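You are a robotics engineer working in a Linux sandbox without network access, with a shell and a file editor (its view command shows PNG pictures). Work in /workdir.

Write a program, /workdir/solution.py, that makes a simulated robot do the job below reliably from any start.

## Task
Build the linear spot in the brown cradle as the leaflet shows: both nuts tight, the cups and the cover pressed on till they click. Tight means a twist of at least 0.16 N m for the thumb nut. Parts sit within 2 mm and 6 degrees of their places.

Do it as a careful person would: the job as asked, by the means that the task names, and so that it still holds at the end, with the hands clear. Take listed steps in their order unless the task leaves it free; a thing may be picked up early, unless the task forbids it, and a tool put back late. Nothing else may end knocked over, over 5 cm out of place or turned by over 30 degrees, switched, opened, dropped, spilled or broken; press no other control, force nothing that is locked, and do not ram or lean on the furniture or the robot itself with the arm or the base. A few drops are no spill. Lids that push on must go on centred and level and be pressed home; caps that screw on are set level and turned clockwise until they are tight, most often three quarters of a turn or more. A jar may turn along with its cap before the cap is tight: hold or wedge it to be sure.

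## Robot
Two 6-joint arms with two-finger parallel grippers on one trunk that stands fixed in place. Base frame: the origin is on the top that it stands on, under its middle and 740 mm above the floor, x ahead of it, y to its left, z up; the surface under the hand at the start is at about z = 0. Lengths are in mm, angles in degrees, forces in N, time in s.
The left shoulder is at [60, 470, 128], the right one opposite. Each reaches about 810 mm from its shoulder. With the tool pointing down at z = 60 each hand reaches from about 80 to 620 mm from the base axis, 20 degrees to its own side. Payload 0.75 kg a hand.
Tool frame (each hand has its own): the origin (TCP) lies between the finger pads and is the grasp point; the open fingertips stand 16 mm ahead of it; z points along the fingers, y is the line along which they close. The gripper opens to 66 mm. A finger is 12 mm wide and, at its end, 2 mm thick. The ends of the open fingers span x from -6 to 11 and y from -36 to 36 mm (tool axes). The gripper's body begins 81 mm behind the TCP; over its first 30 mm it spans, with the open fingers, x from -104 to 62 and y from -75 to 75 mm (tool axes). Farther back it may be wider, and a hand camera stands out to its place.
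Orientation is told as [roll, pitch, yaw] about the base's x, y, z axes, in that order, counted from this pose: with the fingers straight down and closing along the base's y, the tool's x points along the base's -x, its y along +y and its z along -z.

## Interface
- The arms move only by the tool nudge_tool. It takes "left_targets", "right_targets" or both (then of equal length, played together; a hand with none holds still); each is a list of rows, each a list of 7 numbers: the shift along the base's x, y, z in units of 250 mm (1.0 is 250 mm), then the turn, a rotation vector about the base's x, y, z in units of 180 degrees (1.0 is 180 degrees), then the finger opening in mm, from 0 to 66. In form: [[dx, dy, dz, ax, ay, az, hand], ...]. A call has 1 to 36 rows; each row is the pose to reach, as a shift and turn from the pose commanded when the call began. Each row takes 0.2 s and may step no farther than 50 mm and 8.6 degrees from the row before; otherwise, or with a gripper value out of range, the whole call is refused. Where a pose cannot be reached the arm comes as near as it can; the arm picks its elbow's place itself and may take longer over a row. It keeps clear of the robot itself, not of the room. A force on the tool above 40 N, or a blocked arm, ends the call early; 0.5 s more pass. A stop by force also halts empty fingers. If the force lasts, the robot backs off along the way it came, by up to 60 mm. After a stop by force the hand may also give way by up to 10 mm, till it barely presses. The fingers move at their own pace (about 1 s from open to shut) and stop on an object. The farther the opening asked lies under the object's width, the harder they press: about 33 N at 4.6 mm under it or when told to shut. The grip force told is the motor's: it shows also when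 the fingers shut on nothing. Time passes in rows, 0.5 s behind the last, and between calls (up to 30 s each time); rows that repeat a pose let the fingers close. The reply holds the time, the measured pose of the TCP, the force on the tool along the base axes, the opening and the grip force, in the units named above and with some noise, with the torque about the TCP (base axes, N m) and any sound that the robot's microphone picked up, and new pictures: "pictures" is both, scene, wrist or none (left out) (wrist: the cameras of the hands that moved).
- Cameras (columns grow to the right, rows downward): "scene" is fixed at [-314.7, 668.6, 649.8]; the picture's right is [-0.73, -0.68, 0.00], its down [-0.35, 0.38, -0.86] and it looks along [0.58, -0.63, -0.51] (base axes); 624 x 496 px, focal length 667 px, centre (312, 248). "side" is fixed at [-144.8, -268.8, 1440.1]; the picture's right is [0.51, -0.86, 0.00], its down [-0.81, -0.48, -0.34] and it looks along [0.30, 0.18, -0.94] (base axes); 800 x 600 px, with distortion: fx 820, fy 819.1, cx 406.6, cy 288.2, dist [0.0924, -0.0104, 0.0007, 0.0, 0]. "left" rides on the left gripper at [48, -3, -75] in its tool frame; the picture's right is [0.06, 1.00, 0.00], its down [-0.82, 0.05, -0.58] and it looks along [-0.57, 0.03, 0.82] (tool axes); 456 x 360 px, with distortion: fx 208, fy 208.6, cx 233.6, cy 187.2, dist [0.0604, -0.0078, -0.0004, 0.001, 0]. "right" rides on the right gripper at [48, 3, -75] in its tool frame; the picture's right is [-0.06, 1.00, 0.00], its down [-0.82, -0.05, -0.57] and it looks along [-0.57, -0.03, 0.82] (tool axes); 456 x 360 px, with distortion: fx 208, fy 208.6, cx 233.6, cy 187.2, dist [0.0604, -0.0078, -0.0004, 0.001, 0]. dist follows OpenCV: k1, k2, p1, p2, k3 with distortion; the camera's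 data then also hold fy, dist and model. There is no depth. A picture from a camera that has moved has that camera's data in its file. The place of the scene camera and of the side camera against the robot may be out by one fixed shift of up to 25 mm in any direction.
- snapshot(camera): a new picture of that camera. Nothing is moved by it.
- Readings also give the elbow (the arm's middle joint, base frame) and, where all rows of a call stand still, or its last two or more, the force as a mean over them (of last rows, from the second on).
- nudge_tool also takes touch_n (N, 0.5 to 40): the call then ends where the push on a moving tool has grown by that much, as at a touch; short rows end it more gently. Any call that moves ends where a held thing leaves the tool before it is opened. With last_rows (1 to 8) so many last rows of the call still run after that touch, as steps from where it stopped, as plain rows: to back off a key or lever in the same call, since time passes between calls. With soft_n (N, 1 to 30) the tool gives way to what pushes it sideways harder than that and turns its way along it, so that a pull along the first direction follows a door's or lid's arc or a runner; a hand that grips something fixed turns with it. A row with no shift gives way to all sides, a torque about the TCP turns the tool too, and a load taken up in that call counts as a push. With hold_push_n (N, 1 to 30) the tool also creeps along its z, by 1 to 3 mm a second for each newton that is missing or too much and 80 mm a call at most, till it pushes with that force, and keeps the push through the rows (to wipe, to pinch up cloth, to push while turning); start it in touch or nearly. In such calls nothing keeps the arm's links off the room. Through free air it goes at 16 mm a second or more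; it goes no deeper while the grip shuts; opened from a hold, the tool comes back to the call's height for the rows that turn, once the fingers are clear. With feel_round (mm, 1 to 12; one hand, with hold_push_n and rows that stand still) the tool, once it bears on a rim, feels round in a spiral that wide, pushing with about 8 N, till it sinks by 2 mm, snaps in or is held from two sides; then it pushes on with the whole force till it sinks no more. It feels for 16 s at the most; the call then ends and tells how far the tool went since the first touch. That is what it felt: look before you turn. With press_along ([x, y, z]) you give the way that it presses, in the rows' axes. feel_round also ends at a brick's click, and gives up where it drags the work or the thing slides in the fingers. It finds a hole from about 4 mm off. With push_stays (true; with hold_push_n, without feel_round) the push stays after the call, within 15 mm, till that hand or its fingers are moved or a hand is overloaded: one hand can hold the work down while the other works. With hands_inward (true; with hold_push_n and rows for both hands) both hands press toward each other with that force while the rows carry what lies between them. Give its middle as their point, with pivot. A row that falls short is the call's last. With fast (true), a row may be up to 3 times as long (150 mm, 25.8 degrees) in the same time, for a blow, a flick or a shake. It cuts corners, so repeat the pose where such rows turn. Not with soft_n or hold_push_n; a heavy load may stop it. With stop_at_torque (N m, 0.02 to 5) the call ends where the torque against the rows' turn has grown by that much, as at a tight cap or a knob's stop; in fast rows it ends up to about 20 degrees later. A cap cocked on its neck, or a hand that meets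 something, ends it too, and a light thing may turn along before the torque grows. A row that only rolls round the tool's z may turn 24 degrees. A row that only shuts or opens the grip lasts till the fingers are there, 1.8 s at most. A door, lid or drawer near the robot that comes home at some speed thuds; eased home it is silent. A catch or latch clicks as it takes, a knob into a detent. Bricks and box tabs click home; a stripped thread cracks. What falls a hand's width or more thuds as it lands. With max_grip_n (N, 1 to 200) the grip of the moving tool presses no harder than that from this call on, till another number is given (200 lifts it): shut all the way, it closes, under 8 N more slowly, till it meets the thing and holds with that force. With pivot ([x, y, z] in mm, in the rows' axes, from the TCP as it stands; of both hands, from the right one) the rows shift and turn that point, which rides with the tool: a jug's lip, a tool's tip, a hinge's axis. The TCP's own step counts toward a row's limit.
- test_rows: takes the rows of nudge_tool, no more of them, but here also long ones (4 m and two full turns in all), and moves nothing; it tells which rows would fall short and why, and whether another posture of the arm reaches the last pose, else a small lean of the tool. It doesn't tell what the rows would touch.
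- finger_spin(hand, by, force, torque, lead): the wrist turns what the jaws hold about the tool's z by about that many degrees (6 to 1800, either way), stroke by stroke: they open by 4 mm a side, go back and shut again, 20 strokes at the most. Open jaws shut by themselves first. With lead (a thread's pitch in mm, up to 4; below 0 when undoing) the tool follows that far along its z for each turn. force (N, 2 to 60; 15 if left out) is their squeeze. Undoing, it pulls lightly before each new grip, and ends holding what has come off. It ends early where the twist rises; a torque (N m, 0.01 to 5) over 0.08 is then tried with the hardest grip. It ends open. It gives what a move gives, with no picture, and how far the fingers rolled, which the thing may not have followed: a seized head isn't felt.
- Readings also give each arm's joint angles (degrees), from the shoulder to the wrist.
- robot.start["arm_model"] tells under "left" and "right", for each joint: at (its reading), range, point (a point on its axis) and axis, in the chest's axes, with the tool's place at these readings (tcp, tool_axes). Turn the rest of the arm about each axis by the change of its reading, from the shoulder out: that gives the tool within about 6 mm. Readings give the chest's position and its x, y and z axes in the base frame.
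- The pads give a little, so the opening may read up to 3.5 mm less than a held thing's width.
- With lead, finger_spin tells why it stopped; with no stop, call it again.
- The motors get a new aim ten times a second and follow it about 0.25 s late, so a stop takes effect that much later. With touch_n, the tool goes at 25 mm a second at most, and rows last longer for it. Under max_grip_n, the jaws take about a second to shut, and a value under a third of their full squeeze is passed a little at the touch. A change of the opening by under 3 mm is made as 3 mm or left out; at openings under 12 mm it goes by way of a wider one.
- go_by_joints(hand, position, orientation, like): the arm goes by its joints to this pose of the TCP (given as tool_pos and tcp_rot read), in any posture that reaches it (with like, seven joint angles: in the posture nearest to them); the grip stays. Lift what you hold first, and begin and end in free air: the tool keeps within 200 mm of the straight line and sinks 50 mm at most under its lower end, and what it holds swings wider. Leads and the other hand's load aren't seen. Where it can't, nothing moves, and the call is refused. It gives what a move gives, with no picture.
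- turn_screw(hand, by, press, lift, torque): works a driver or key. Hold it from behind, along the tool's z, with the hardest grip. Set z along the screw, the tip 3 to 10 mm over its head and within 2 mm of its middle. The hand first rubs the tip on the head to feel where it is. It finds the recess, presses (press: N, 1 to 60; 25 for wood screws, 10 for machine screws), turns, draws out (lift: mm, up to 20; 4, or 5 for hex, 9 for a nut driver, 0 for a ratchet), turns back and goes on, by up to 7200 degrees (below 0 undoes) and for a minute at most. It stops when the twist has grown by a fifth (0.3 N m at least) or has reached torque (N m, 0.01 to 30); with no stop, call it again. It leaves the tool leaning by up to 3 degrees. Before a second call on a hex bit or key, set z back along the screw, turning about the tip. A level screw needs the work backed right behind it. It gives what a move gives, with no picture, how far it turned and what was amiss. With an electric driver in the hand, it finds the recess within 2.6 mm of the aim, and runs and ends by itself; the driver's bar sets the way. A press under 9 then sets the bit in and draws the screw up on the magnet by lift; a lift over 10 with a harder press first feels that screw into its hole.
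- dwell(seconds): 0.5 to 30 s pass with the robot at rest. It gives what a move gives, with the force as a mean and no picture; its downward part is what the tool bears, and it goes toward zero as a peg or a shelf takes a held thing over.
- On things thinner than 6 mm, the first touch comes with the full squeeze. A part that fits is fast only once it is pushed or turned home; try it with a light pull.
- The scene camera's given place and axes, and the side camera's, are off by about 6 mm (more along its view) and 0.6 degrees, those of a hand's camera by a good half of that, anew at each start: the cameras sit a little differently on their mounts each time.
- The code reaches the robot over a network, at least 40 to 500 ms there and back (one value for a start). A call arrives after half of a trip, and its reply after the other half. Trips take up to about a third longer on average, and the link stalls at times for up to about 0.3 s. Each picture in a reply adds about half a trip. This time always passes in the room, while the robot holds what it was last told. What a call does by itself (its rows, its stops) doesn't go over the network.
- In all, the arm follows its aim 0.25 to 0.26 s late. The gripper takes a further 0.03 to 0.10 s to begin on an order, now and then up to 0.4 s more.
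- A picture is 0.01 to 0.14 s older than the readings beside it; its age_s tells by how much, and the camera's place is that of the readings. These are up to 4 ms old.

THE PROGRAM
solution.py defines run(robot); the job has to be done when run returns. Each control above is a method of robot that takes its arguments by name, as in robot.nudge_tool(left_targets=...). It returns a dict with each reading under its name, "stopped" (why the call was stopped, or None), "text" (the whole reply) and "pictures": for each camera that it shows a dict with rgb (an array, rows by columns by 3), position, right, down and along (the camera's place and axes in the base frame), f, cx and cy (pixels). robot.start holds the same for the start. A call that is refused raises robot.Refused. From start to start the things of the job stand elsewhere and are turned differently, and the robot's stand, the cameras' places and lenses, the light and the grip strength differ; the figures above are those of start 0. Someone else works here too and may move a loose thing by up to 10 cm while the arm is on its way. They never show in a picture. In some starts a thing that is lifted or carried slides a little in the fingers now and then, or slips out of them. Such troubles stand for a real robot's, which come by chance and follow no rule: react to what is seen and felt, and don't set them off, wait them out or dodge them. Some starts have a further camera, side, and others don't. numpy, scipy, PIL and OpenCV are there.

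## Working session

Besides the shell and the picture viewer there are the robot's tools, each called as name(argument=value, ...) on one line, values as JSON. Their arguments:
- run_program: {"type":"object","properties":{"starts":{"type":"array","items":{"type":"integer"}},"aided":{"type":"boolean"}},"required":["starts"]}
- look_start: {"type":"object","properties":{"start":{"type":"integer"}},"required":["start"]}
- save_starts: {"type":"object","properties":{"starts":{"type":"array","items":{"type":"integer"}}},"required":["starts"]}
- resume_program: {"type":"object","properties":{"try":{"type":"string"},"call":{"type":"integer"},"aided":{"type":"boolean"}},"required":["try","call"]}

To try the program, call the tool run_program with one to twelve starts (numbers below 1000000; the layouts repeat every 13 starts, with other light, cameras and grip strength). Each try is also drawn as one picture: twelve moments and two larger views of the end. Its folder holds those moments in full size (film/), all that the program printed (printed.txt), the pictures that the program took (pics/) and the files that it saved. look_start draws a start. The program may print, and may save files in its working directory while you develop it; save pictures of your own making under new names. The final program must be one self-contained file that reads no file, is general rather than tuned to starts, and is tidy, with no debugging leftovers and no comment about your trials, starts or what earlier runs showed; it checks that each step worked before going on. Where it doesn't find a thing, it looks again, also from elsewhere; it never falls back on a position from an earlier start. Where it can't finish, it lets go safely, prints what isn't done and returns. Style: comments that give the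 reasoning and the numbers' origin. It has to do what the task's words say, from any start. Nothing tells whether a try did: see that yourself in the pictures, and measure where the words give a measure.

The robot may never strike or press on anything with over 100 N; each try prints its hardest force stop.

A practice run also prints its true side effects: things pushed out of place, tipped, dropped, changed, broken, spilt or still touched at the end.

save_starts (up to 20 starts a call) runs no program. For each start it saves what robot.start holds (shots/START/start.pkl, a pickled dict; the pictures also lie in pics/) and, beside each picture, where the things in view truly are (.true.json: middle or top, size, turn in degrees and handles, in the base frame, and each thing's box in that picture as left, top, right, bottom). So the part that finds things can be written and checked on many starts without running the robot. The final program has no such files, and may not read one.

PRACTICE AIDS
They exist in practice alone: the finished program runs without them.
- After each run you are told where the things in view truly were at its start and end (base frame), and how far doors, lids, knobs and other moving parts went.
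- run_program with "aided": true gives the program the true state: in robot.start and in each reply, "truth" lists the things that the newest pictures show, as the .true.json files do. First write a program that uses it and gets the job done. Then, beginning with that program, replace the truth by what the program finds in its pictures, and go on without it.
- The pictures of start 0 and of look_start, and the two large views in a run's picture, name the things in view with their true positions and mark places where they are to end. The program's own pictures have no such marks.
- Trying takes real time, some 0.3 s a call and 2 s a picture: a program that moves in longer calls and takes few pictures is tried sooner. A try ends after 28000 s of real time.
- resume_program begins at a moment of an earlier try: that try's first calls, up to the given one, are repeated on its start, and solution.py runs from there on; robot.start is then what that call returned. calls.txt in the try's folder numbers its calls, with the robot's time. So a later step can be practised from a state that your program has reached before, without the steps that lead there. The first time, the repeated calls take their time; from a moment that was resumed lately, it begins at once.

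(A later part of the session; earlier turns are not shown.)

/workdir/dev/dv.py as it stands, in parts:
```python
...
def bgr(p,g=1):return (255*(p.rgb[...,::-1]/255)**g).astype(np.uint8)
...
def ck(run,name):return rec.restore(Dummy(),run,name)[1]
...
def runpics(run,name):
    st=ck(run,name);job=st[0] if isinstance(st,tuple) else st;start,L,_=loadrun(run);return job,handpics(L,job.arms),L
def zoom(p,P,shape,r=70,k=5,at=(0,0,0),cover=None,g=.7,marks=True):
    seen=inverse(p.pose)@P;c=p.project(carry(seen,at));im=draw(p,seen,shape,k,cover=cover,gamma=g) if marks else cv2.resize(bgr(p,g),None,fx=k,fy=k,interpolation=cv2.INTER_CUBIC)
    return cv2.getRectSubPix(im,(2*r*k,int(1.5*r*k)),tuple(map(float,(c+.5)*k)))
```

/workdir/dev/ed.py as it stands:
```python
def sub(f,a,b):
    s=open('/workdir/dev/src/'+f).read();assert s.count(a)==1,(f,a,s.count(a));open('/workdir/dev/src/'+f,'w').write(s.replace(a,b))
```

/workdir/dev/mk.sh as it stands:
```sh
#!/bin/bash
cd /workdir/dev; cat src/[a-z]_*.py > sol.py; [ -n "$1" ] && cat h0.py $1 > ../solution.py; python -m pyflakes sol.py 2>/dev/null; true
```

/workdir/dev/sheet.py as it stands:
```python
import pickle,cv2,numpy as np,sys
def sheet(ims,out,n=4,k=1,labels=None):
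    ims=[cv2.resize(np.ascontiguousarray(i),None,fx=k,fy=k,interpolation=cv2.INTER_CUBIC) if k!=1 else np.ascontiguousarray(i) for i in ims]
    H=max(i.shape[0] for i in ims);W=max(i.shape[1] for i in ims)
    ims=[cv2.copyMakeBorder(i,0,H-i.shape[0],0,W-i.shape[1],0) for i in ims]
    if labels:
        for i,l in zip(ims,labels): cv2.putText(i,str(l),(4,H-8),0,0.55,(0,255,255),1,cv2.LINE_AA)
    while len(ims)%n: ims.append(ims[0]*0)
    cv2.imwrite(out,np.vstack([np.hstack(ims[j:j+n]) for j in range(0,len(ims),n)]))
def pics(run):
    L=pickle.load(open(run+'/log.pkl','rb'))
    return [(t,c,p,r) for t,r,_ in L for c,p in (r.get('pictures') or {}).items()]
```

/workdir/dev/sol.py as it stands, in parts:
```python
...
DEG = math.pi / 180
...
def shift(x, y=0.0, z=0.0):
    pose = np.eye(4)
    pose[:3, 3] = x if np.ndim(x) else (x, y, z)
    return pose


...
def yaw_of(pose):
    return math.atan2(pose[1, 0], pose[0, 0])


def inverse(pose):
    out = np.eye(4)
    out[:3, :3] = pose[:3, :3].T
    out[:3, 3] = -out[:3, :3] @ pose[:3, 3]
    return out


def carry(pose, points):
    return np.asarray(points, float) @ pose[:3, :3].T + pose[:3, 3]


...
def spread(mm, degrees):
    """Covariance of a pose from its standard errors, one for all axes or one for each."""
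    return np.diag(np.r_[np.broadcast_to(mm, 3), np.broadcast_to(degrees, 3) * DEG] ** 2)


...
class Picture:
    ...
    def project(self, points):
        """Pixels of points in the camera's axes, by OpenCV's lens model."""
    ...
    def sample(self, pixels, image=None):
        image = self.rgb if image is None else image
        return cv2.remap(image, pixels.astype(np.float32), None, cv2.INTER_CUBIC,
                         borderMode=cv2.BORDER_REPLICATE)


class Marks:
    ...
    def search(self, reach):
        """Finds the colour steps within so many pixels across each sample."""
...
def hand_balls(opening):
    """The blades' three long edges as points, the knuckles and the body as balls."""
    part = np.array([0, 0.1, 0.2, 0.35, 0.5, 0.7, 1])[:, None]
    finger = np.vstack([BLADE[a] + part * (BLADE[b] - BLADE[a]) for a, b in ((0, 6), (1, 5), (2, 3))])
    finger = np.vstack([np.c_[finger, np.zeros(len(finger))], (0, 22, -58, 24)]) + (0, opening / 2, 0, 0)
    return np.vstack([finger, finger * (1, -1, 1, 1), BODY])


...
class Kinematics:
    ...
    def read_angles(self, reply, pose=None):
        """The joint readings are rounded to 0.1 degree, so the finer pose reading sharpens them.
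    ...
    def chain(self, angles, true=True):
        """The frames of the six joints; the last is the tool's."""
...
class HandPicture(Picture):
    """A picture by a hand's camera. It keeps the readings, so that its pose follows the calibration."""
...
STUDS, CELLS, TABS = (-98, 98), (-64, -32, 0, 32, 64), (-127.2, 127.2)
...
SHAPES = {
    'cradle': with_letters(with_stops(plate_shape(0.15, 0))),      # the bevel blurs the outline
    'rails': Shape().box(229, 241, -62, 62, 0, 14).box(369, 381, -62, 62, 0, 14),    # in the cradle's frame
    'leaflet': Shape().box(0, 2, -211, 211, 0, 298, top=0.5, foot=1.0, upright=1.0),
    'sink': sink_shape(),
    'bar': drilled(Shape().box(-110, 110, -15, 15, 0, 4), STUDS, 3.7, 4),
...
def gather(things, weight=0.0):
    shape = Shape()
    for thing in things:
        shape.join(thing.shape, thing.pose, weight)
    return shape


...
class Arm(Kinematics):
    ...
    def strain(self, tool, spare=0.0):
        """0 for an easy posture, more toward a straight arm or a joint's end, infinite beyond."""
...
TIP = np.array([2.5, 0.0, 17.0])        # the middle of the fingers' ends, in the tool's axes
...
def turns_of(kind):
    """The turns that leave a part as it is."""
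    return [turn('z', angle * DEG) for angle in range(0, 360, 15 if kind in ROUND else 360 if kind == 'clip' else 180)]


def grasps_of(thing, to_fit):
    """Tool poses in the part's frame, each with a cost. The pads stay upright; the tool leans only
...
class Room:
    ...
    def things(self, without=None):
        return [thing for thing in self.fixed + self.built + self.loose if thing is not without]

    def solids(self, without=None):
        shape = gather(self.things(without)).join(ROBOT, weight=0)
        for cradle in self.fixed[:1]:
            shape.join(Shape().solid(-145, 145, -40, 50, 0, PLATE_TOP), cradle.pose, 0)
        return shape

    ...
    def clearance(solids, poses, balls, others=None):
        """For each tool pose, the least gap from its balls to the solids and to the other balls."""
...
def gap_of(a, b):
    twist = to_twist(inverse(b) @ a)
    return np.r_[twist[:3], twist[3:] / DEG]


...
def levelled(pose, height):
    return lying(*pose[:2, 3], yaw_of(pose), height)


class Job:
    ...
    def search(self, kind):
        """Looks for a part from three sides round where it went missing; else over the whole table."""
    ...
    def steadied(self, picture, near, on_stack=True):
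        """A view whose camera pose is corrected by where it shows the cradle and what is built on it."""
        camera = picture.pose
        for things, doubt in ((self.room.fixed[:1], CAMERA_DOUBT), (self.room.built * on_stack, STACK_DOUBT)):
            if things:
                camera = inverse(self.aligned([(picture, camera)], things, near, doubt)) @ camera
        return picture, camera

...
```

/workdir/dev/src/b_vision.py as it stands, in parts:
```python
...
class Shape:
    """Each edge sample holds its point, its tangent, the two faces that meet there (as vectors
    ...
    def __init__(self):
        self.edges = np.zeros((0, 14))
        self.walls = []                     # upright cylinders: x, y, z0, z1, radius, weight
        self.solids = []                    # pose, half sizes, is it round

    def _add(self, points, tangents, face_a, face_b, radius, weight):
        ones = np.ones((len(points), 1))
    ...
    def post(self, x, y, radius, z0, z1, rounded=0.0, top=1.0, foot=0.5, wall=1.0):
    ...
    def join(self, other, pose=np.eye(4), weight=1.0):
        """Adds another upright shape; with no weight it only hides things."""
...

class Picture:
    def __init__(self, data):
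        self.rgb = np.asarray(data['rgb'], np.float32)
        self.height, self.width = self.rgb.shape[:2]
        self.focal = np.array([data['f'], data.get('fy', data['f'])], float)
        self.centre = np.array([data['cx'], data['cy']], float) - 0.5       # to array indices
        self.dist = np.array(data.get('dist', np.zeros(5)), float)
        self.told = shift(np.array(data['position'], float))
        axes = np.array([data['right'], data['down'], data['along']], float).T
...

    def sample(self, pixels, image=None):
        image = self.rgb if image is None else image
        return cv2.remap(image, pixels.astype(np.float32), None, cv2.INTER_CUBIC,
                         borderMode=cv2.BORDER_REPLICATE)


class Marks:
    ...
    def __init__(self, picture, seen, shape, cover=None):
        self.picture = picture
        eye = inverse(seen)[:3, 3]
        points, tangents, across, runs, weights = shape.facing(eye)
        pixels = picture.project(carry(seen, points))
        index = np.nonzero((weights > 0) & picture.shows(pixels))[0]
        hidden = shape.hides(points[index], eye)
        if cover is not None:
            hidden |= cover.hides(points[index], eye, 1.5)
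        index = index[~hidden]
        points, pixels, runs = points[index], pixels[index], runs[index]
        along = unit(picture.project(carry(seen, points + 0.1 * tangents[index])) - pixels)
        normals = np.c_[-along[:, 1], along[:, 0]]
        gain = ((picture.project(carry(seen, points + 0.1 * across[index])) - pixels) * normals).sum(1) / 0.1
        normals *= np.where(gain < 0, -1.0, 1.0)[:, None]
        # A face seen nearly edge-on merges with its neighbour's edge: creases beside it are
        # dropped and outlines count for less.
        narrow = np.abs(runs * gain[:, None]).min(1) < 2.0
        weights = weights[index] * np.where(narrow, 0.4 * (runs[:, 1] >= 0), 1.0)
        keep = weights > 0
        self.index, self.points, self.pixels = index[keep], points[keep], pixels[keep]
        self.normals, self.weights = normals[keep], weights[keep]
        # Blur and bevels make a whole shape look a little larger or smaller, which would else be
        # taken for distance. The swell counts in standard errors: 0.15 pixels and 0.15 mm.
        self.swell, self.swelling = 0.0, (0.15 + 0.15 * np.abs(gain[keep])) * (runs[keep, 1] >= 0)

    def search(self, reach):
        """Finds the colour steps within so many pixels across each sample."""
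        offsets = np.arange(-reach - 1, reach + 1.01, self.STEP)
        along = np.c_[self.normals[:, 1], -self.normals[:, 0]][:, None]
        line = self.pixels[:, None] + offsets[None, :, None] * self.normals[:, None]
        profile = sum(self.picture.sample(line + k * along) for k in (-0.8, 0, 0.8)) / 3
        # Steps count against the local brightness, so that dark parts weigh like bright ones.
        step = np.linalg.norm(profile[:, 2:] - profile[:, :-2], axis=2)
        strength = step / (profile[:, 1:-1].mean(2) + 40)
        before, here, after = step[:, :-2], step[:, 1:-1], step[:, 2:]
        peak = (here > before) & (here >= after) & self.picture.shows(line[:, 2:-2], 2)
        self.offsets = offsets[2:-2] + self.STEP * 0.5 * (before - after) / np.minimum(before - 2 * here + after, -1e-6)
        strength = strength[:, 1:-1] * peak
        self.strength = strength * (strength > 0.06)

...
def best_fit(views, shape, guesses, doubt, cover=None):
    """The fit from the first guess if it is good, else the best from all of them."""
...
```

View /workdir/dev/v/a.png

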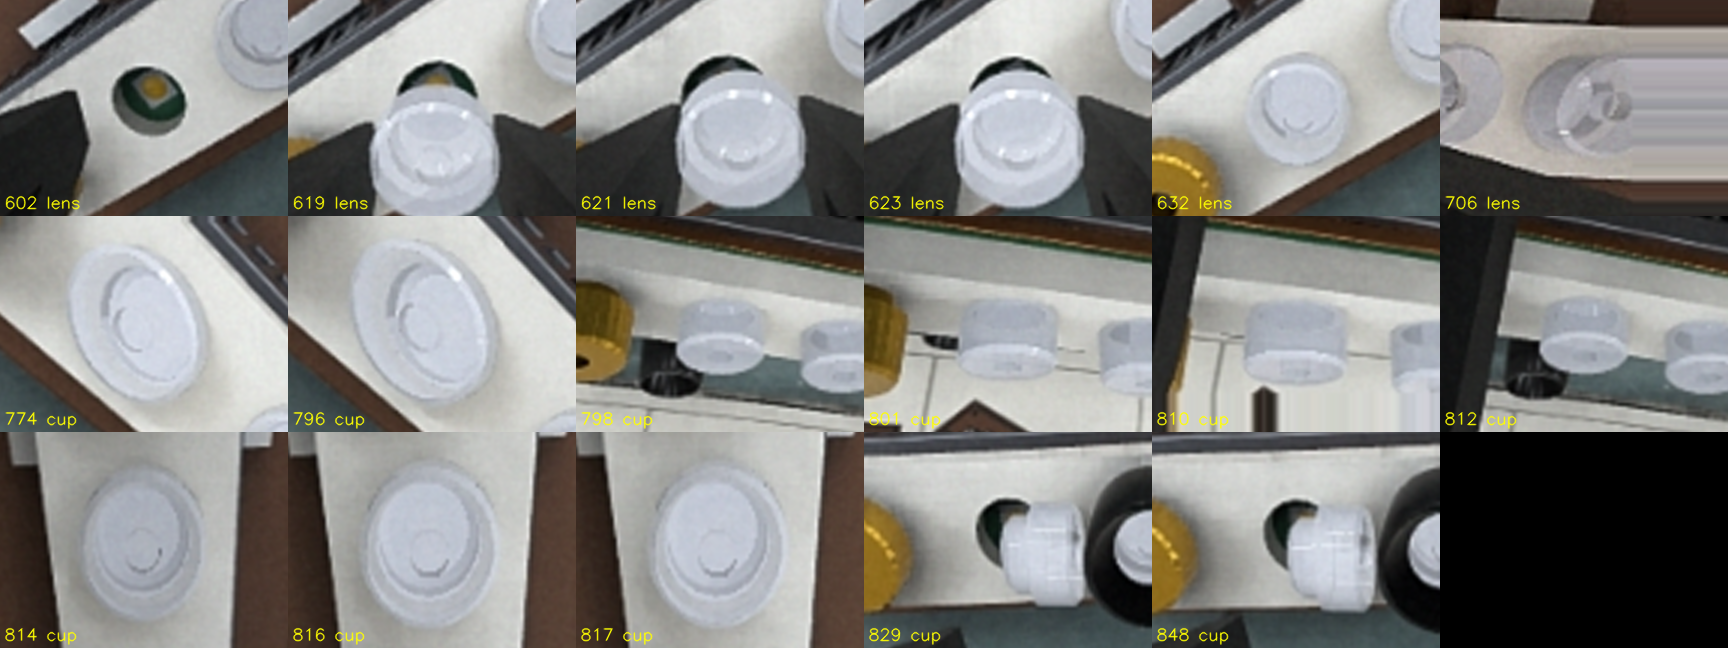

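```bash
cd /workdir/dev; cat > t14.py <<'E'
from dv import *
run,ckn,a,b=sys.argv[1],sys.argv[2],int(sys.argv[3]),int(sys.argv[4])
job,V,L=runpics(run,ckn)
car=job.room.built[-1] if job.room.built else job.room.fixed[0]
side=sys.argv[5];arm=job.arms[side=='right']
C=job.cradle
for i in range(a-1,b):
    t,n,kw,r,dt=L[i];T=inverse(C)@arm.chain(arm.read_angles(r))[-1]
    rows=kw.get(side+'_targets') or []
    print(i+1,n[:5],len(rows),'t %.1f'%r['t'],'tip',carry(T,TIP),'head %.0f'%(yaw_of(T)/DEG),'tilt %.0f'%(math.acos(-T[2,2])/DEG),'w',r[side+'_grip_width'],'F',r[side+'_wrist_force'],r.get('heard') or '','real %.1f'%dt)
E
python t14.py 040_start31 796 814 830 right; python - <<'E'
from dv import *
job,V,L=runpics('040_start31','796')
sheet([bgr(p,.9) for p in V if p.call in(817,829)],'v/a.png',2,2)
E
```

```text
814 nudge 1 t 1886.2 tip [-31.89   0.12  87.74] head -180 tilt 5 w 26.8 F [-1.0, -1.4, -1.3]  real 0.9
815 nudge 5 t 1887.8 tip [-31.5   -1.69  78.3 ] head -180 tilt 6 w 26.8 F [-0.2, -1.6, -0.3]  real 1.2
816 nudge 1 t 1888.6 tip [-31.5   -1.69  78.3 ] head -180 tilt 6 w 26.8 F [-1.0, -1.3, -0.6]  real 0.9
817 nudge 1 t 1889.5 tip [-31.49  -1.73  78.32] head -180 tilt 6 w 26.8 F [-0.4, 0.0, -1.2]  real 1.0
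818 nudge 13 t 1892.8 tip [-31.5   -1.91  78.32] head 180 tilt 6 w 26.8 F [0.8, -0.3, 0.7]  real 2.4
819 nudge 13 t 1895.9 tip [-31.61  -1.49  78.14] head 180 tilt 5 w 26.8 F [0.1, -0.2, 0.6]  real 2.3
820 nudge 13 t 1899.1 tip [-32.19  -1.44  77.93] head 180 tilt 5 w 26.8 F [-0.6, -1.5, 0.2]  real 2.2
821 nudge 13 t 1902.3 tip [-32.5   -0.29  71.87] head 180 tilt 5 w 26.8 F [-1.7, -1.8, -0.1]  real 2.4
822 nudge 13 t 1905.4 tip [-31.98  -0.33  68.87] head 180 tilt 5 w 26.5 F [1.2, 1.2, 0.5]  real 3.0
823 nudge 13 t 1908.6 tip [-33.29  -0.47  66.49] head 180 tilt 4 w 26.5 F [-1.7, -1.6, 0.2]  real 6.7
824 nudge 3 t 1909.8 tip [-32.93  -0.27  66.59] head 180 tilt 4 w 26.5 F [0.4, 0.5, -0.3]  real 3.2
825 nudge 3 t 1911.0 tip [-32.77  -0.09  66.7 ] head -180 tilt 4 w 26.5 F [-0.4, -0.4, -0.1]  real 2.8
826 nudge 1 t 1912.4 tip [-32.26  -0.68  67.82] head -180 tilt 4 w 34.5 F [-1.4, -1.5, -1.5]  real 1.3
827 nudge 7 t 1914.4 tip [-32.19  -0.33  96.55] head -179 tilt 4 w 34.5 F [-0.6, 0.4, -1.5]  real 0.9
828 nudge 20 t 1919.0 tip [-30.59  -1.59 103.04] head 90 tilt 3 w 66.0 F [0.1, 0.3, -0.4]  real 2.2
829 nudge 1 t 1919.8 tip [-30.67  -1.51 103.13] head 90 tilt 3 w 66.0 F [0.5, -0.2, -0.9]  real 0.7
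830 nudge 7 t 1922.1 tip [-32.36  -1.7   80.76] head 90 tilt 3 w 11.2 F [2.7, 2.3, 0.6]  real 1.1
```

View /workdir/dev/v/a.png

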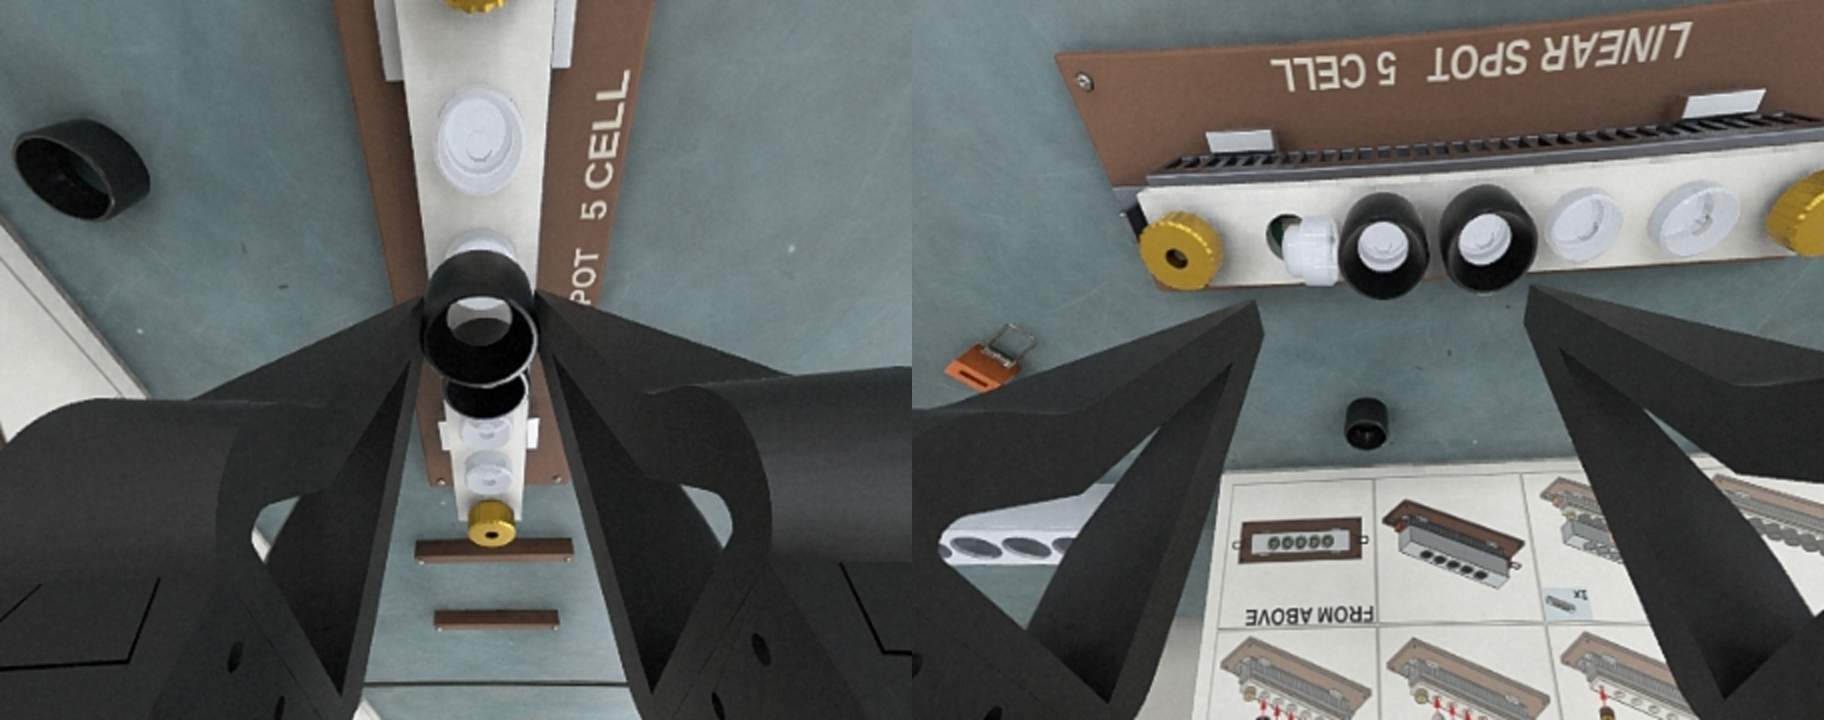

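```bash
cd /workdir/dev; cat > t15.py <<'E'
# collect lens pictures: after release, and in hand
from dv import *
import re
S=[]
for s in range(29,39):
    run=f'040_start{s}';txt=open(f'/workdir/runs/{run}/out.txt').read()
    cks=[int(x) for x in re.findall(r'CHECKPOINT (\d+)',txt)]
    first=int(re.search(r'LENS (\d+)',txt).group(1))
    job,V,L=runpics(run,str(max(c for c in cks if c<=first)))
    V=[v for v in V if v.call>first-3]
    for p in V:p.rgb=p.rgb.astype(np.uint8)
    pickle.dump((job.arms[0].errors,job.room.fixed,job.room.built,[(p.call,p.tag,p.arm.side,p.rgb,p.pose,p.tool,p.clear,p.focal,p.centre,p.dist,p.readings[p.arm.side+'_grip_width'],p.arm.table_colour) for p in V],cks),open(f'lens{s}.pkl','wb'))
E
python t15.py; cat > lv.py <<'E'
from dv import *
def load(s):
    E,fixed,built,P,cks=pickle.load(open(f'/workdir/dev/lens{s}.pkl','rb'));V=[]
    for t in fixed+built:t.shape=SHAPES[t.kind]
    for call,tag,side,rgb,pose,tool,clear,focal,centre,dist,w,tc in P:
        p=HandPicture.__new__(HandPicture);p.__dict__.update(call=call,tag=tag,side=side,rgb=rgb.astype(np.float32),pose=pose,tool=tool,clear=clear,focal=focal,centre=centre,dist=dist,w=w,height=360,width=456);V.append(p)
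    job=Job.__new__(Job);job.room=Room([]);job.room.fixed,job.room.built=fixed,built
    return job,V,cks
import sol
sol.note=lambda *a:None
E
cat > t16.py <<'E'
from lv import *
ims=[];labs=[]
for s in range(29,39):
    job,V,cks=load(s);car=[t for t in job.room.built if t.kind=='carrier'][0];n=0
    for c in cks:
        ps=[v for v in V if v.call<=c and v.tag=='lens']
        if not ps or n>=3:continue
        p=ps[-1];cells=[car.pose@shift(x,0,2) for x in CELLS];P=min(cells,key=lambda P:np.linalg.norm(P[:2,3]-p.tool[:2,3]))
        if np.linalg.norm(P[:2,3]-p.tool[:2,3])>30:continue
        n+=1
        sm=np.log(cv2.GaussianBlur(p.rgb,(0,0),.9)+15);c=2*sm[...,2]-sm[...,1]-sm[...,0]
        ref=np.median(p.sample(p.project(carry(inverse(p.pose)@car.pose,[[(P[0,3]*0+x,y,8) for x in range(-80,80,3) for y in(-13,13)]])),c))
        p.rgb=np.dstack([np.clip(100+(c-ref)*600,0,255)]*3)
        ims.append(zoom(p,P,SHAPES['lens'],r=48,k=3,at=(0,0,8),g=1,marks=False));labs.append(f'{s} {p.call}')
sheet(ims,'v/a.png',6,1,labs)
E
python t16.py
```

```text
(no output)
```

View /workdir/dev/v/a.png

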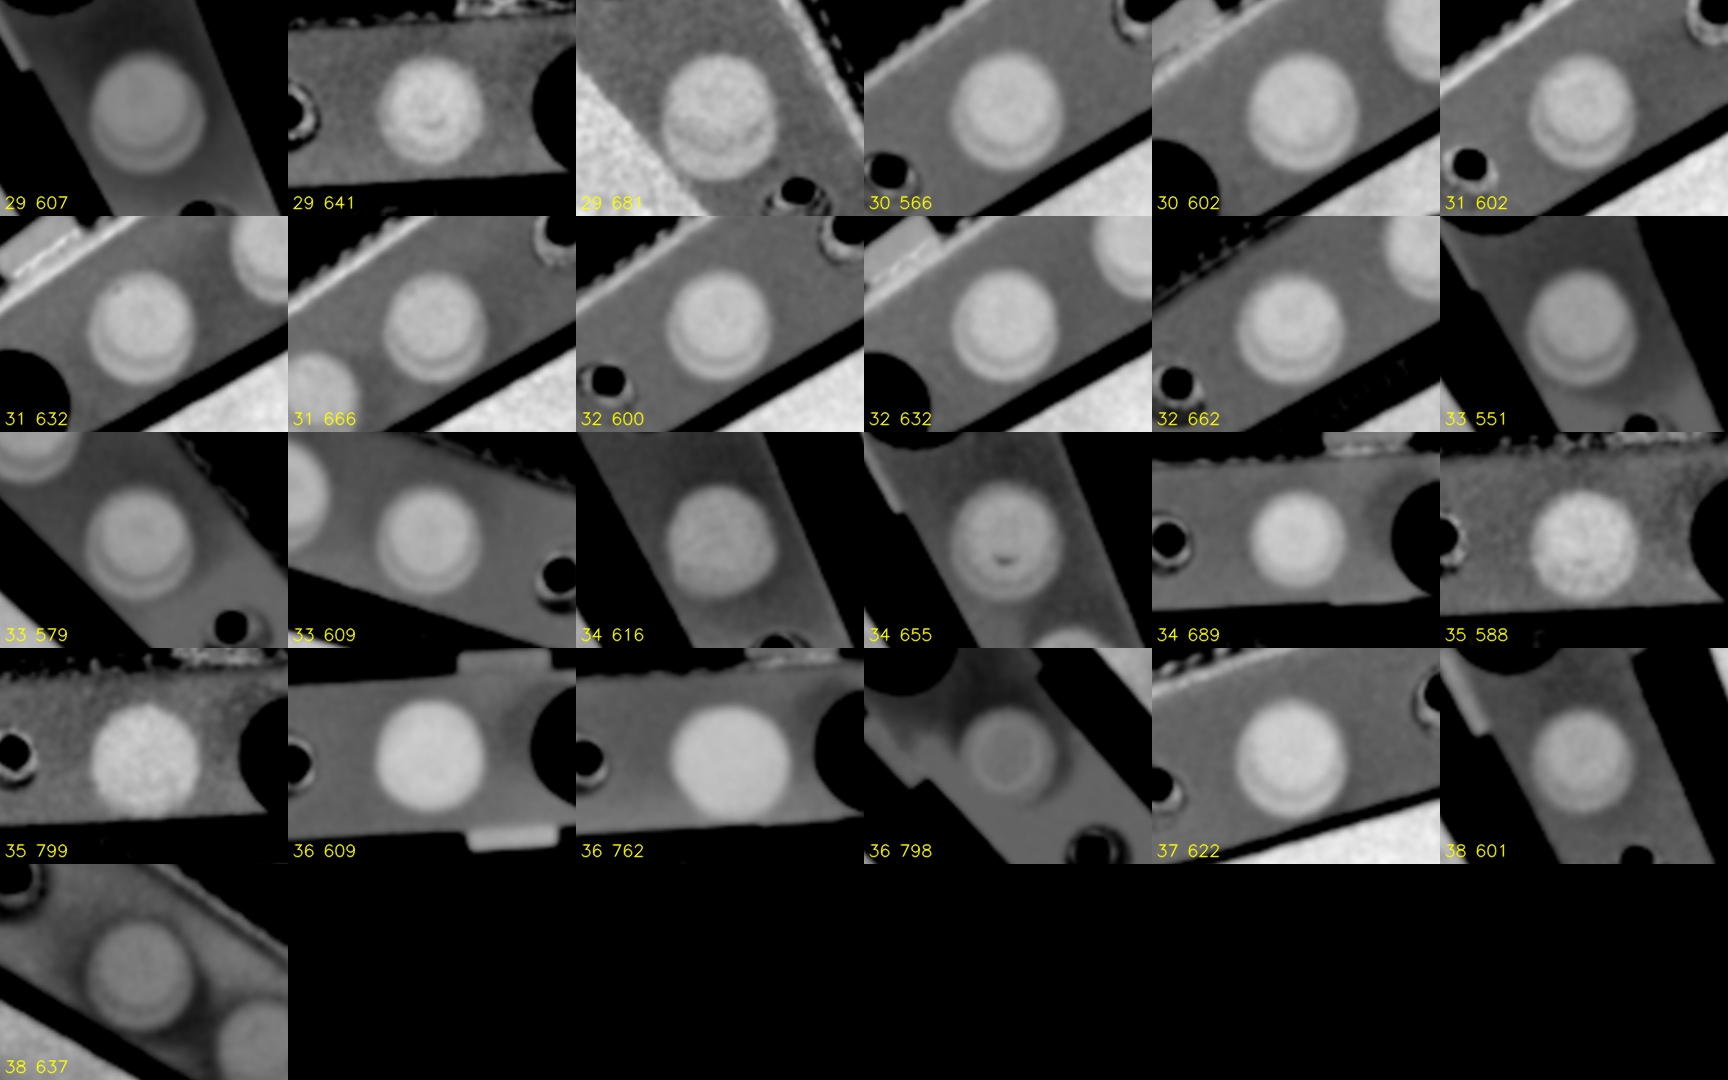

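```bash
cd /workdir/dev; python - <<'E'
from ed import sub
sub('b_vision.py','''        self.solids = []                    # pose, half sizes, is it round
''','''        self.solids = []                    # pose, half sizes, is it round
        self.is_clear = False               # does it show by its tint only?
''')
sub('b_vision.py','''    def sample(self, pixels, image=None):''','''    def tinted(self):
        """A clear lens is as bright as the white carrier, but 7 % bluer: that as a fourth colour."""
        return np.dstack([self.rgb, cv2.GaussianBlur(self.rgb @ np.float32((-GAIN, -GAIN, 2 * GAIN)), (0, 0), BLUR)])

    def sample(self, pixels, image=None):''')
sub('b_vision.py','''        self.picture = picture
        eye =''','''        self.picture, self.image = picture, picture.tinted() if shape.is_clear else picture.rgb
        eye =''')
sub('b_vision.py','''self.picture.sample(line + k * along) for''','''self.picture.sample(line + k * along, self.image) for''')
sub('b_vision.py','''(profile[:, 1:-1].mean(2) + 40)''','''(profile[:, 1:-1, :3].mean(2) + 40)''')
sub('b_vision.py','''class Picture:''','''GAIN, BLUR = 4, 0.8


class Picture:''')
E
cat > t17.py <<'E'
from lv import *
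import re
D=[]
for s in range(29,39):
    job,V,cks=load(s);car=[t for t in job.room.built if t.kind=='carrier'][0]
    txt=open(f'/workdir/runs/040_start{s}/out.txt').read()
    for p in V:
        if p.tag!='lens' or p.w<60 or p.call not in cks and p.call+2 not in cks and p.call+3 not in cks:continue
        cells=[levelled(car.pose,47.6)@shift(x) for x in CELLS];P=min(cells,key=lambda P:np.linalg.norm(P[:2,3]-p.tool[:2,3]))
        if np.linalg.norm(P[:2,3]-p.tool[:2,3])>12:continue
        D.append((s,job,P,job.steadied(p,P[:3,3])))
pickle.dump([(s,gather(j.room.things()),P,v) for s,j,P,v in D],open('seat.pkl','wb'))
E
python t17.py; cat > t18.py <<'E'
from lv import *
D=pickle.load(open('seat.pkl','rb'))
def mk(r=10.3,ro=0.3,h=15,clear=True):
    sh=Shape().post(0,0,r,6,h,ro,foot=1).post(0,0,7.6,0,6,.3,top=0,foot=.3,wall=.3);sh.is_clear=clear;return sh
res=[]
for name,sh,g,b in(('old',SHAPES['lens'],0,1),('g4',mk(),4,.8),('g8',mk(),8,1.),('g8r',mk(10.2,1),8,1.)):
    sol.GAIN,sol.BLUR=g,b;out=[]
    for s,cov,P,v in D:
        f=best_fit([v],sh,[P],spread(1,1.5),cov);out.append('%5.2f %5.1f %4.1f %4.1f'%(f.score,*gap_of(f.pose,P)[:3]))
    res.append(out)
for d,*r in zip(D,*res):print(d[0],d[3][0].call,' | '.join(r))
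E
python t18.py
```

```text
29 607  0.70  -0.1  0.4 -0.3 |  1.00   0.1  0.6  0.0 |  1.00   0.1  0.5  0.1 |  1.00   0.2  0.5  0.3
29 641  0.39   0.3 -0.4 -0.0 |  0.96  -0.0  0.5  0.0 |  0.97  -0.1  0.6  0.1 |  0.93  -0.0  0.3  0.2
29 681  0.63   0.2  0.5  0.3 |  0.86  -0.0  0.4  0.3 |  0.86   0.0  0.4  0.3 |  0.82  -0.1  0.4  0.6
29 714  0.71   0.6 -0.3 -0.3 |  0.95   0.4 -0.2 -0.3 |  0.95   0.4 -0.2 -0.3 |  0.95   0.3 -0.2  0.0
29 744  0.82   0.3 -0.5 -0.6 |  0.95   0.3 -0.7 -0.3 |  1.00   0.4 -0.7 -0.2 |  0.93   0.2 -0.7  0.0
30 566  0.59   0.3 -0.5 -0.3 |  0.86   0.4  0.1  0.1 |  1.00   0.1 -0.1  0.3 |  1.00   0.1  0.1  0.5
30 602  0.76  -0.7  0.2 -0.4 |  1.00  -0.6  0.2 -0.0 |  1.00  -0.6  0.5  0.1 |  1.00  -0.6  0.6  0.3
31 602  0.62  -0.1  0.9  0.2 |  1.00   0.3 -0.4 -0.0 |  1.00   0.4  0.2  0.3 |  0.98   0.6  0.0  0.3
31 632  0.80   0.4 -0.5 -0.5 |  1.00   0.5 -0.7 -0.0 |  0.95   0.6 -0.6  0.0 |  0.95   0.6 -0.5  0.2
31 666  0.86  -0.1 -0.2 -0.3 |  1.00  -0.5  0.4  0.2 |  1.00  -0.5  0.4  0.2 |  1.00  -0.4  0.5  0.4
31 706  0.53   0.1 -0.7 -0.1 |  0.77   0.3 -0.6 -0.1 |  0.80   0.3 -0.1  0.2 |  0.77   0.4 -0.6  0.1
31 739  0.75   0.1  0.4 -0.2 |  0.95   0.2  0.3  0.1 |  1.00   0.2  0.2  0.1 |  1.00   0.1  0.2  0.3
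32 600  0.68   0.0  0.5 -0.1 |  0.98   0.6 -0.2 -0.1 |  1.00   0.3 -0.2  0.1 |  1.00   0.4 -0.1  0.2
32 632  0.80   0.4 -0.6 -0.6 |  1.00   0.4 -0.8 -0.2 |  1.00   0.5 -0.3  0.1 |  0.98   0.5 -0.6  0.1
32 662  0.39  -0.2 -0.5  0.1 |  0.50  -0.9 -1.6  1.0 |  1.00  -0.4  0.6  0.1 |  1.00  -0.4  0.5  0.4
33 551  0.56  -0.0 -0.9 -0.0 |  1.00   0.1  0.0  0.2 |  1.00   0.0 -0.1  0.3 |  0.98   0.2 -0.2  0.4
33 579  0.62  -0.2 -0.3 -0.4 |  1.00  -0.5 -0.2  0.1 |  0.91  -0.6 -0.2  0.2 |  0.91  -0.5 -0.4  0.3
33 609  0.87  -0.0 -0.0 -0.6 |  1.00  -0.3  0.6 -0.0 |  1.00  -0.3  0.6  0.0 |  1.00  -0.2  0.4  0.1
33 644  0.97   0.6 -0.0  0.1 |  0.99   0.7 -0.1  0.1 |  0.97   0.7 -0.1  0.1 |  0.99   0.8 -0.1  0.2
33 690  0.92   0.0 -0.0 -0.1 |  0.91  -0.0  0.1  0.1 |  0.93  -0.0  0.1  0.1 |  0.77   0.0  0.1  0.3
34 616  0.40  -0.1 -0.1 -0.0 |  0.78  -0.2  0.0 -0.1 |  0.65  -0.4  0.4  0.0 |  0.69  -0.2  0.1  0.0
34 655  0.74  -0.4 -0.5 -0.7 |  0.94  -0.7  0.2 -0.1 |  1.00  -0.8  0.2  0.0 |  0.94  -0.6  0.1  0.1
34 689  0.60   0.1  0.7 -0.2 |  0.87   0.3  0.6 -0.1 |  0.93   0.6  0.4  0.0 |  0.93   0.6  0.3  0.1
35 588  0.42   0.1 -1.7  1.1 |  0.34   0.3 -2.0  1.0 |  0.94   0.0 -0.4  0.2 |  0.87   0.1 -0.6  0.4
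35 799  0.91   0.5  0.6 -0.2 |  0.88   0.8 -1.2  1.1 |  0.60   0.7 -1.2  1.2 |  0.61   0.6 -2.1  1.1
36 609  0.27   0.5 -1.7 -0.1 |  0.75   0.2 -0.0  0.3 |  0.80   0.1 -0.0  0.5 |  0.77   0.2 -0.2  0.5
36 762  0.42   0.2 -0.3  0.1 |  0.66   0.5 -0.3  0.0 |  0.66   0.5 -0.3  0.1 |  0.52   0.4 -0.4  0.1
36 798  0.40  -0.0 -1.0 -0.1 |  0.51  -0.2 -0.3  0.0 |  0.59  -0.3 -0.3 -0.0 |  0.56  -0.3 -0.3  0.1
37 622  0.66   0.2 -0.5 -0.4 |  0.95   0.4 -0.3 -0.1 |  1.00   0.3 -0.3 -0.0 |  0.95   0.4 -0.1  0.2
38 601  0.28   0.4 -0.4  0.1 |  0.92   0.1 -0.2  0.1 |  0.88   0.1 -0.2  0.1 |  0.83   0.3 -0.3  0.2
38 637  0.51   0.6 -0.0 -0.4 |  0.95   0.4  0.7  0.2 |  1.00   0.5  0.5  0.1 |  1.00   0.5  0.6  0.3
```

```bash
cd /workdir/dev; awk '/^CUP/{n++} n>=1' ../runs/040_start33/out.txt | grep "CUP\|lowered\|touch\|snap\|seat\|TROUB\|STOP" | cut -c1-130 | head -24; cat > t19.py <<'E'
from lv import *
job,V,cks=load(33);car=[t for t in job.room.built if t.kind=='carrier'][0]
ps=[p for p in V if p.call in (644,690,721,743,760,770,772,775,778,781,793,795,803) or 770<p.call<800]
print([p.call for p in V if p.call>685])
sheet([bgr(p,1.1)[:260] for p in V if p.call>685 and abs(p.tool[0,3]-380)<60 and abs(p.tool[1,3]-40)<130 ][:20],'v/a.png',4,1,[str(p.call) for p in V if p.call>685 and abs(p.tool[0,3]-380)<60 and abs(p.tool[1,3]-40)<130 ][:20])
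E
python t19.py
```

```text
CUP 690 1892 left True 0.1 [140.02  23.17   0.6 ] [379.61  70.73  53.6 ] tilt 5 9.0
  lowered to 59.0 716 [-1.56 -1.31 -3.45 -0.78  1.09 -0.01] [-2.3, 3.9, -0.5]
  seat cup [0.07 0.25 1.45 0.17 0.7  0.  ] 0.86 58
  touch left 7.563037531520067 [-0.92 -0.09  7.67  0.67  1.41  0.09] 10.2 2.988377500874826
  # 735 {'heard': 'snap'}
  seat cup [-0.14 -0.17  0.98  0.13 -0.41 -0.  ] 0.86 51
CUP 740 2018 right True 0.7 [ 284.15 -131.45   -0.02] [379.98 -25.64  53.6 ] tilt 13 9.0
  lowered to 59.0 768 [-0.4  -0.13 -3.55  0.97  0.49  0.  ] [0.2, 0.1, -0.4]
  seat cup [ 0.56 -0.23  2.79  2.13 -0.18 -0.  ] 0.88 59
  touch right 4.575290806209608 [-0.93 -0.34  4.66 -0.22  1.12 -0.  ] 10.4 2.995687088804899
STOP 798 cup stopped in row 3 (right hand): the force on the tool passed its limit at 40 N (the readings are from after the stop);
TROUBLE 798 stopped in row 3 (right hand): the force on the tool passed its limit at 40 N (the readings are from after the stop); 
  seat cup [ 2.29 -1.3   1.25  0.25  0.24  0.  ] 0.33 38
TROUBLE 803 the cup is not seated
CUP 803 2182 right True 0.8 [498.96 -97.32   0.04] [379.98 -25.64  53.6 ] tilt 13 9.0
TROUBLE 811 the fingers did not close on the cup
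CUP 813 2212 right True 0.7 [ 365.77 -449.14    0.17] [379.98 -25.64  53.6 ] tilt 13 9.0
STOP 817 cup stopped in row 4 (right hand): the force on the tool passed its limit at 55 N (the readings are from after the stop);
[689, 690, 694, 697, 705, 707, 709, 711, 712, 721, 740, 743, 746, 755, 757, 759, 761, 763, 773, 803, 805, 808, 815]
```

View /workdir/dev/v/a.png

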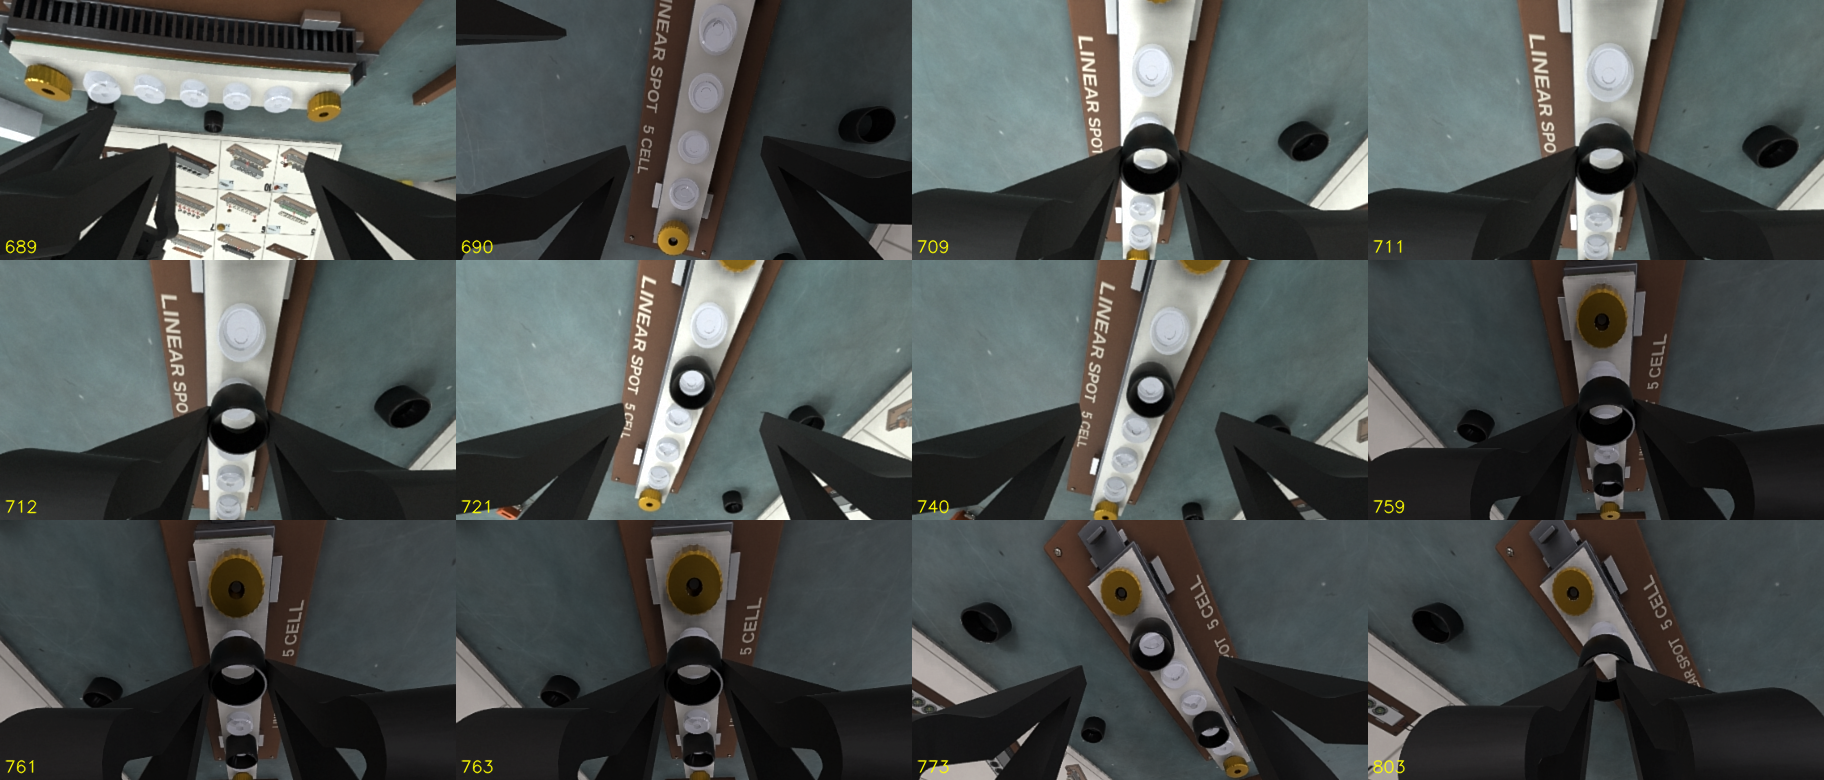

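```bash
cd /workdir/dev; cat > t20.py <<'E'
from dv import *
job=ck('040_start27','283')
for t in job.room.things():t.shape=SHAPES[t.kind]
t=[t for t in job.room.loose if t.kind=='carrier'][0];print(t.pose[:3,3],yaw_of(t.pose)/DEG,'leaflet',job.room.fixed[1].pose[:3,3],yaw_of(job.room.fixed[1].pose)/DEG)
gr=grasps_of(t,True);arm=job.arms[0];S=job.room.solids(t)
for c,g in gr:
  for sp in turns_of('carrier'):
    T=t.pose@sp@g;b=hand_balls(32+12)
    st=max(arm.strain(shift(0,0,z)@T,2) for z in(0,30))
    if st<99:print(round(c,1),T[:3,3],round(math.acos(-T[2,2])/DEG),round(st,1),job.room.clearance(S,[T],b[b[:,3]==0]),job.room.clearance(S,[T],b[b[:,3]>0]))
E
python t20.py; grep -n "TROUBLE\|^STRIP\|at grasp" ../runs/040_start27/out.txt | head -12;  grep -n "TROUBLE\|^STRIP\|at grasp" ../runs/040_start28/out.txt; python t14.py 040_start28 200 204 216 left 2>&1 | tail -14;  ls ../runs/040_start28/ck*
```

```text
[590.27 -88.77   6.97] 94.36439957264747 leaflet [566.72   9.06   5.1 ] 4.069338814556437
7:  at grasp [-0.34  0.48 -0.41  0.61  0.21 -0.41]
33:  at grasp [-0.39 -0.2  -0.43  0.69  0.39 -0.11]
62:STRIP 192 459 left True 4.2 [419.84 348.07  14.84] [374.77  37.61  44.  ] tilt 5 9.0
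65:  at grasp [-0.65 -0.05 -0.47  0.5   0.25 -0.19]
89:TROUBLE 234 the strip is not seated
91:STRIP 236 560 left True 4.3 [374.    37.    45.73] [374.77  37.61  44.  ] tilt 5 9.0
94:  at grasp [ 0.84 -0.55  1.34  0.47  0.89 -0.06]
124:TROUBLE 283 neither arm can bring the carrier to its place
127:TROUBLE 285 neither arm can bring the carrier to its place
130:TROUBLE 285 neither arm can bring the carrier to its place
7:  at grasp [ 0.82 -0.97  1.07  1.35  0.54 -0.35]
33:  at grasp [ 0.37  0.15 -0.19  0.57  0.39 -0.33]
62:STRIP 200 460 left True 15.1 [528.33 171.97   0.9 ] [378.72 -62.61  44.  ] tilt 21 3.5
65:  at grasp [-1.24  0.04 -1.06  0.21 -0.07 -0.22]
67:TROUBLE 216 the fingers did not close on the strip
70:STRIP 224 522 left True 7.8 [515.26 172.3    1.09] [378.72 -62.61  44.  ] tilt 29 9.0
74:TROUBLE 229 the strip is not where it was
77:STRIP 237 553 left True 7.8 [515.01 172.42   1.82] [378.72 -62.61  44.  ] tilt 29 9.0
80:  at grasp [-0.36  0.08 -0.69  0.01  0.6  -0.08]
82:TROUBLE 254 the fingers did not close on the strip
85:STRIP 262 614 left True 5.8 [502.99 171.66   0.62] [378.72 -62.61  44.  ] tilt 29 9.0
88:  at grasp [-1.64  0.43 -1.39 -0.    0.38  0.19]
204 nudge 1 t 477.9 tip [ 251.51 -149.16   32.93] head -0 tilt 21 w 37.0 F [-3.1, 1.2, -0.8]  real 0.6
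205 nudge 6 t 479.6 tip [ 250.65 -148.34    8.85] head -0 tilt 21 w 37.0 F [-2.3, 0.5, -0.8]  real 0.7
206 nudge 1 t 480.4 tip [ 250.24 -148.72    8.98] head -0 tilt 21 w 37.0 F [1.8, -1.0, 0.6]  real 0.7
207 nudge 13 t 483.8 tip [ 249.21 -149.51    9.7 ] head -1 tilt 22 w 37.0 F [0.2, -0.3, 0.9]  real 1.5
208 nudge 13 t 487.0 tip [ 249.77 -149.97    8.14] head -1 tilt 21 w 37.0 F [-1.3, -0.1, 0.5]  real 1.4
209 nudge 13 t 490.2 tip [ 249.18 -149.42    3.98] head -0 tilt 21 w 37.0 F [-2.4, 0.5, 0.8]  real 1.5
210 nudge 13 t 493.4 tip [ 249.81 -150.52    3.21] head -0 tilt 21 w 37.0 F [1.4, -1.0, 1.8]  real 1.4
211 nudge 13 t 496.5 tip [ 249.35 -148.52    3.09] head -0 tilt 21 w 36.7 F [-1.6, 0.6, 3.1]  real 1.5
212 nudge 13 t 499.7 tip [ 249.65 -148.48    3.07] head -1 tilt 21 w 36.5 F [-3.1, 1.8, 5.0]  real 1.6
213 nudge 13 t 502.9 tip [ 249.42 -148.6     3.06] head -0 tilt 21 w 36.5 F [-0.3, 1.8, 7.4]  real 1.7
214 nudge 3 t 504.1 tip [ 249.44 -148.64    3.08] head -0 tilt 21 w 36.5 F [3.3, -1.2, 3.7]  real 0.6
215 nudge 3 t 505.2 tip [ 249.11 -148.76    3.19] head -0 tilt 21 w 37.0 F [3.2, -1.1, -0.3]  real 0.6
216 nudge 1 t 506.4 tip [ 250.01 -148.6     4.26] head -0 tilt 21 w 0.0 F [-0.6, 2.3, -0.6]  real 0.9
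../runs/040_start28/ck_151.pkl
../runs/040_start28/ck_200.pkl
../runs/040_start28/ck_218.pkl
../runs/040_start28/ck_231.pkl
../runs/040_start28/ck_256.pkl
../runs/040_start28/ck_98.pkl
```

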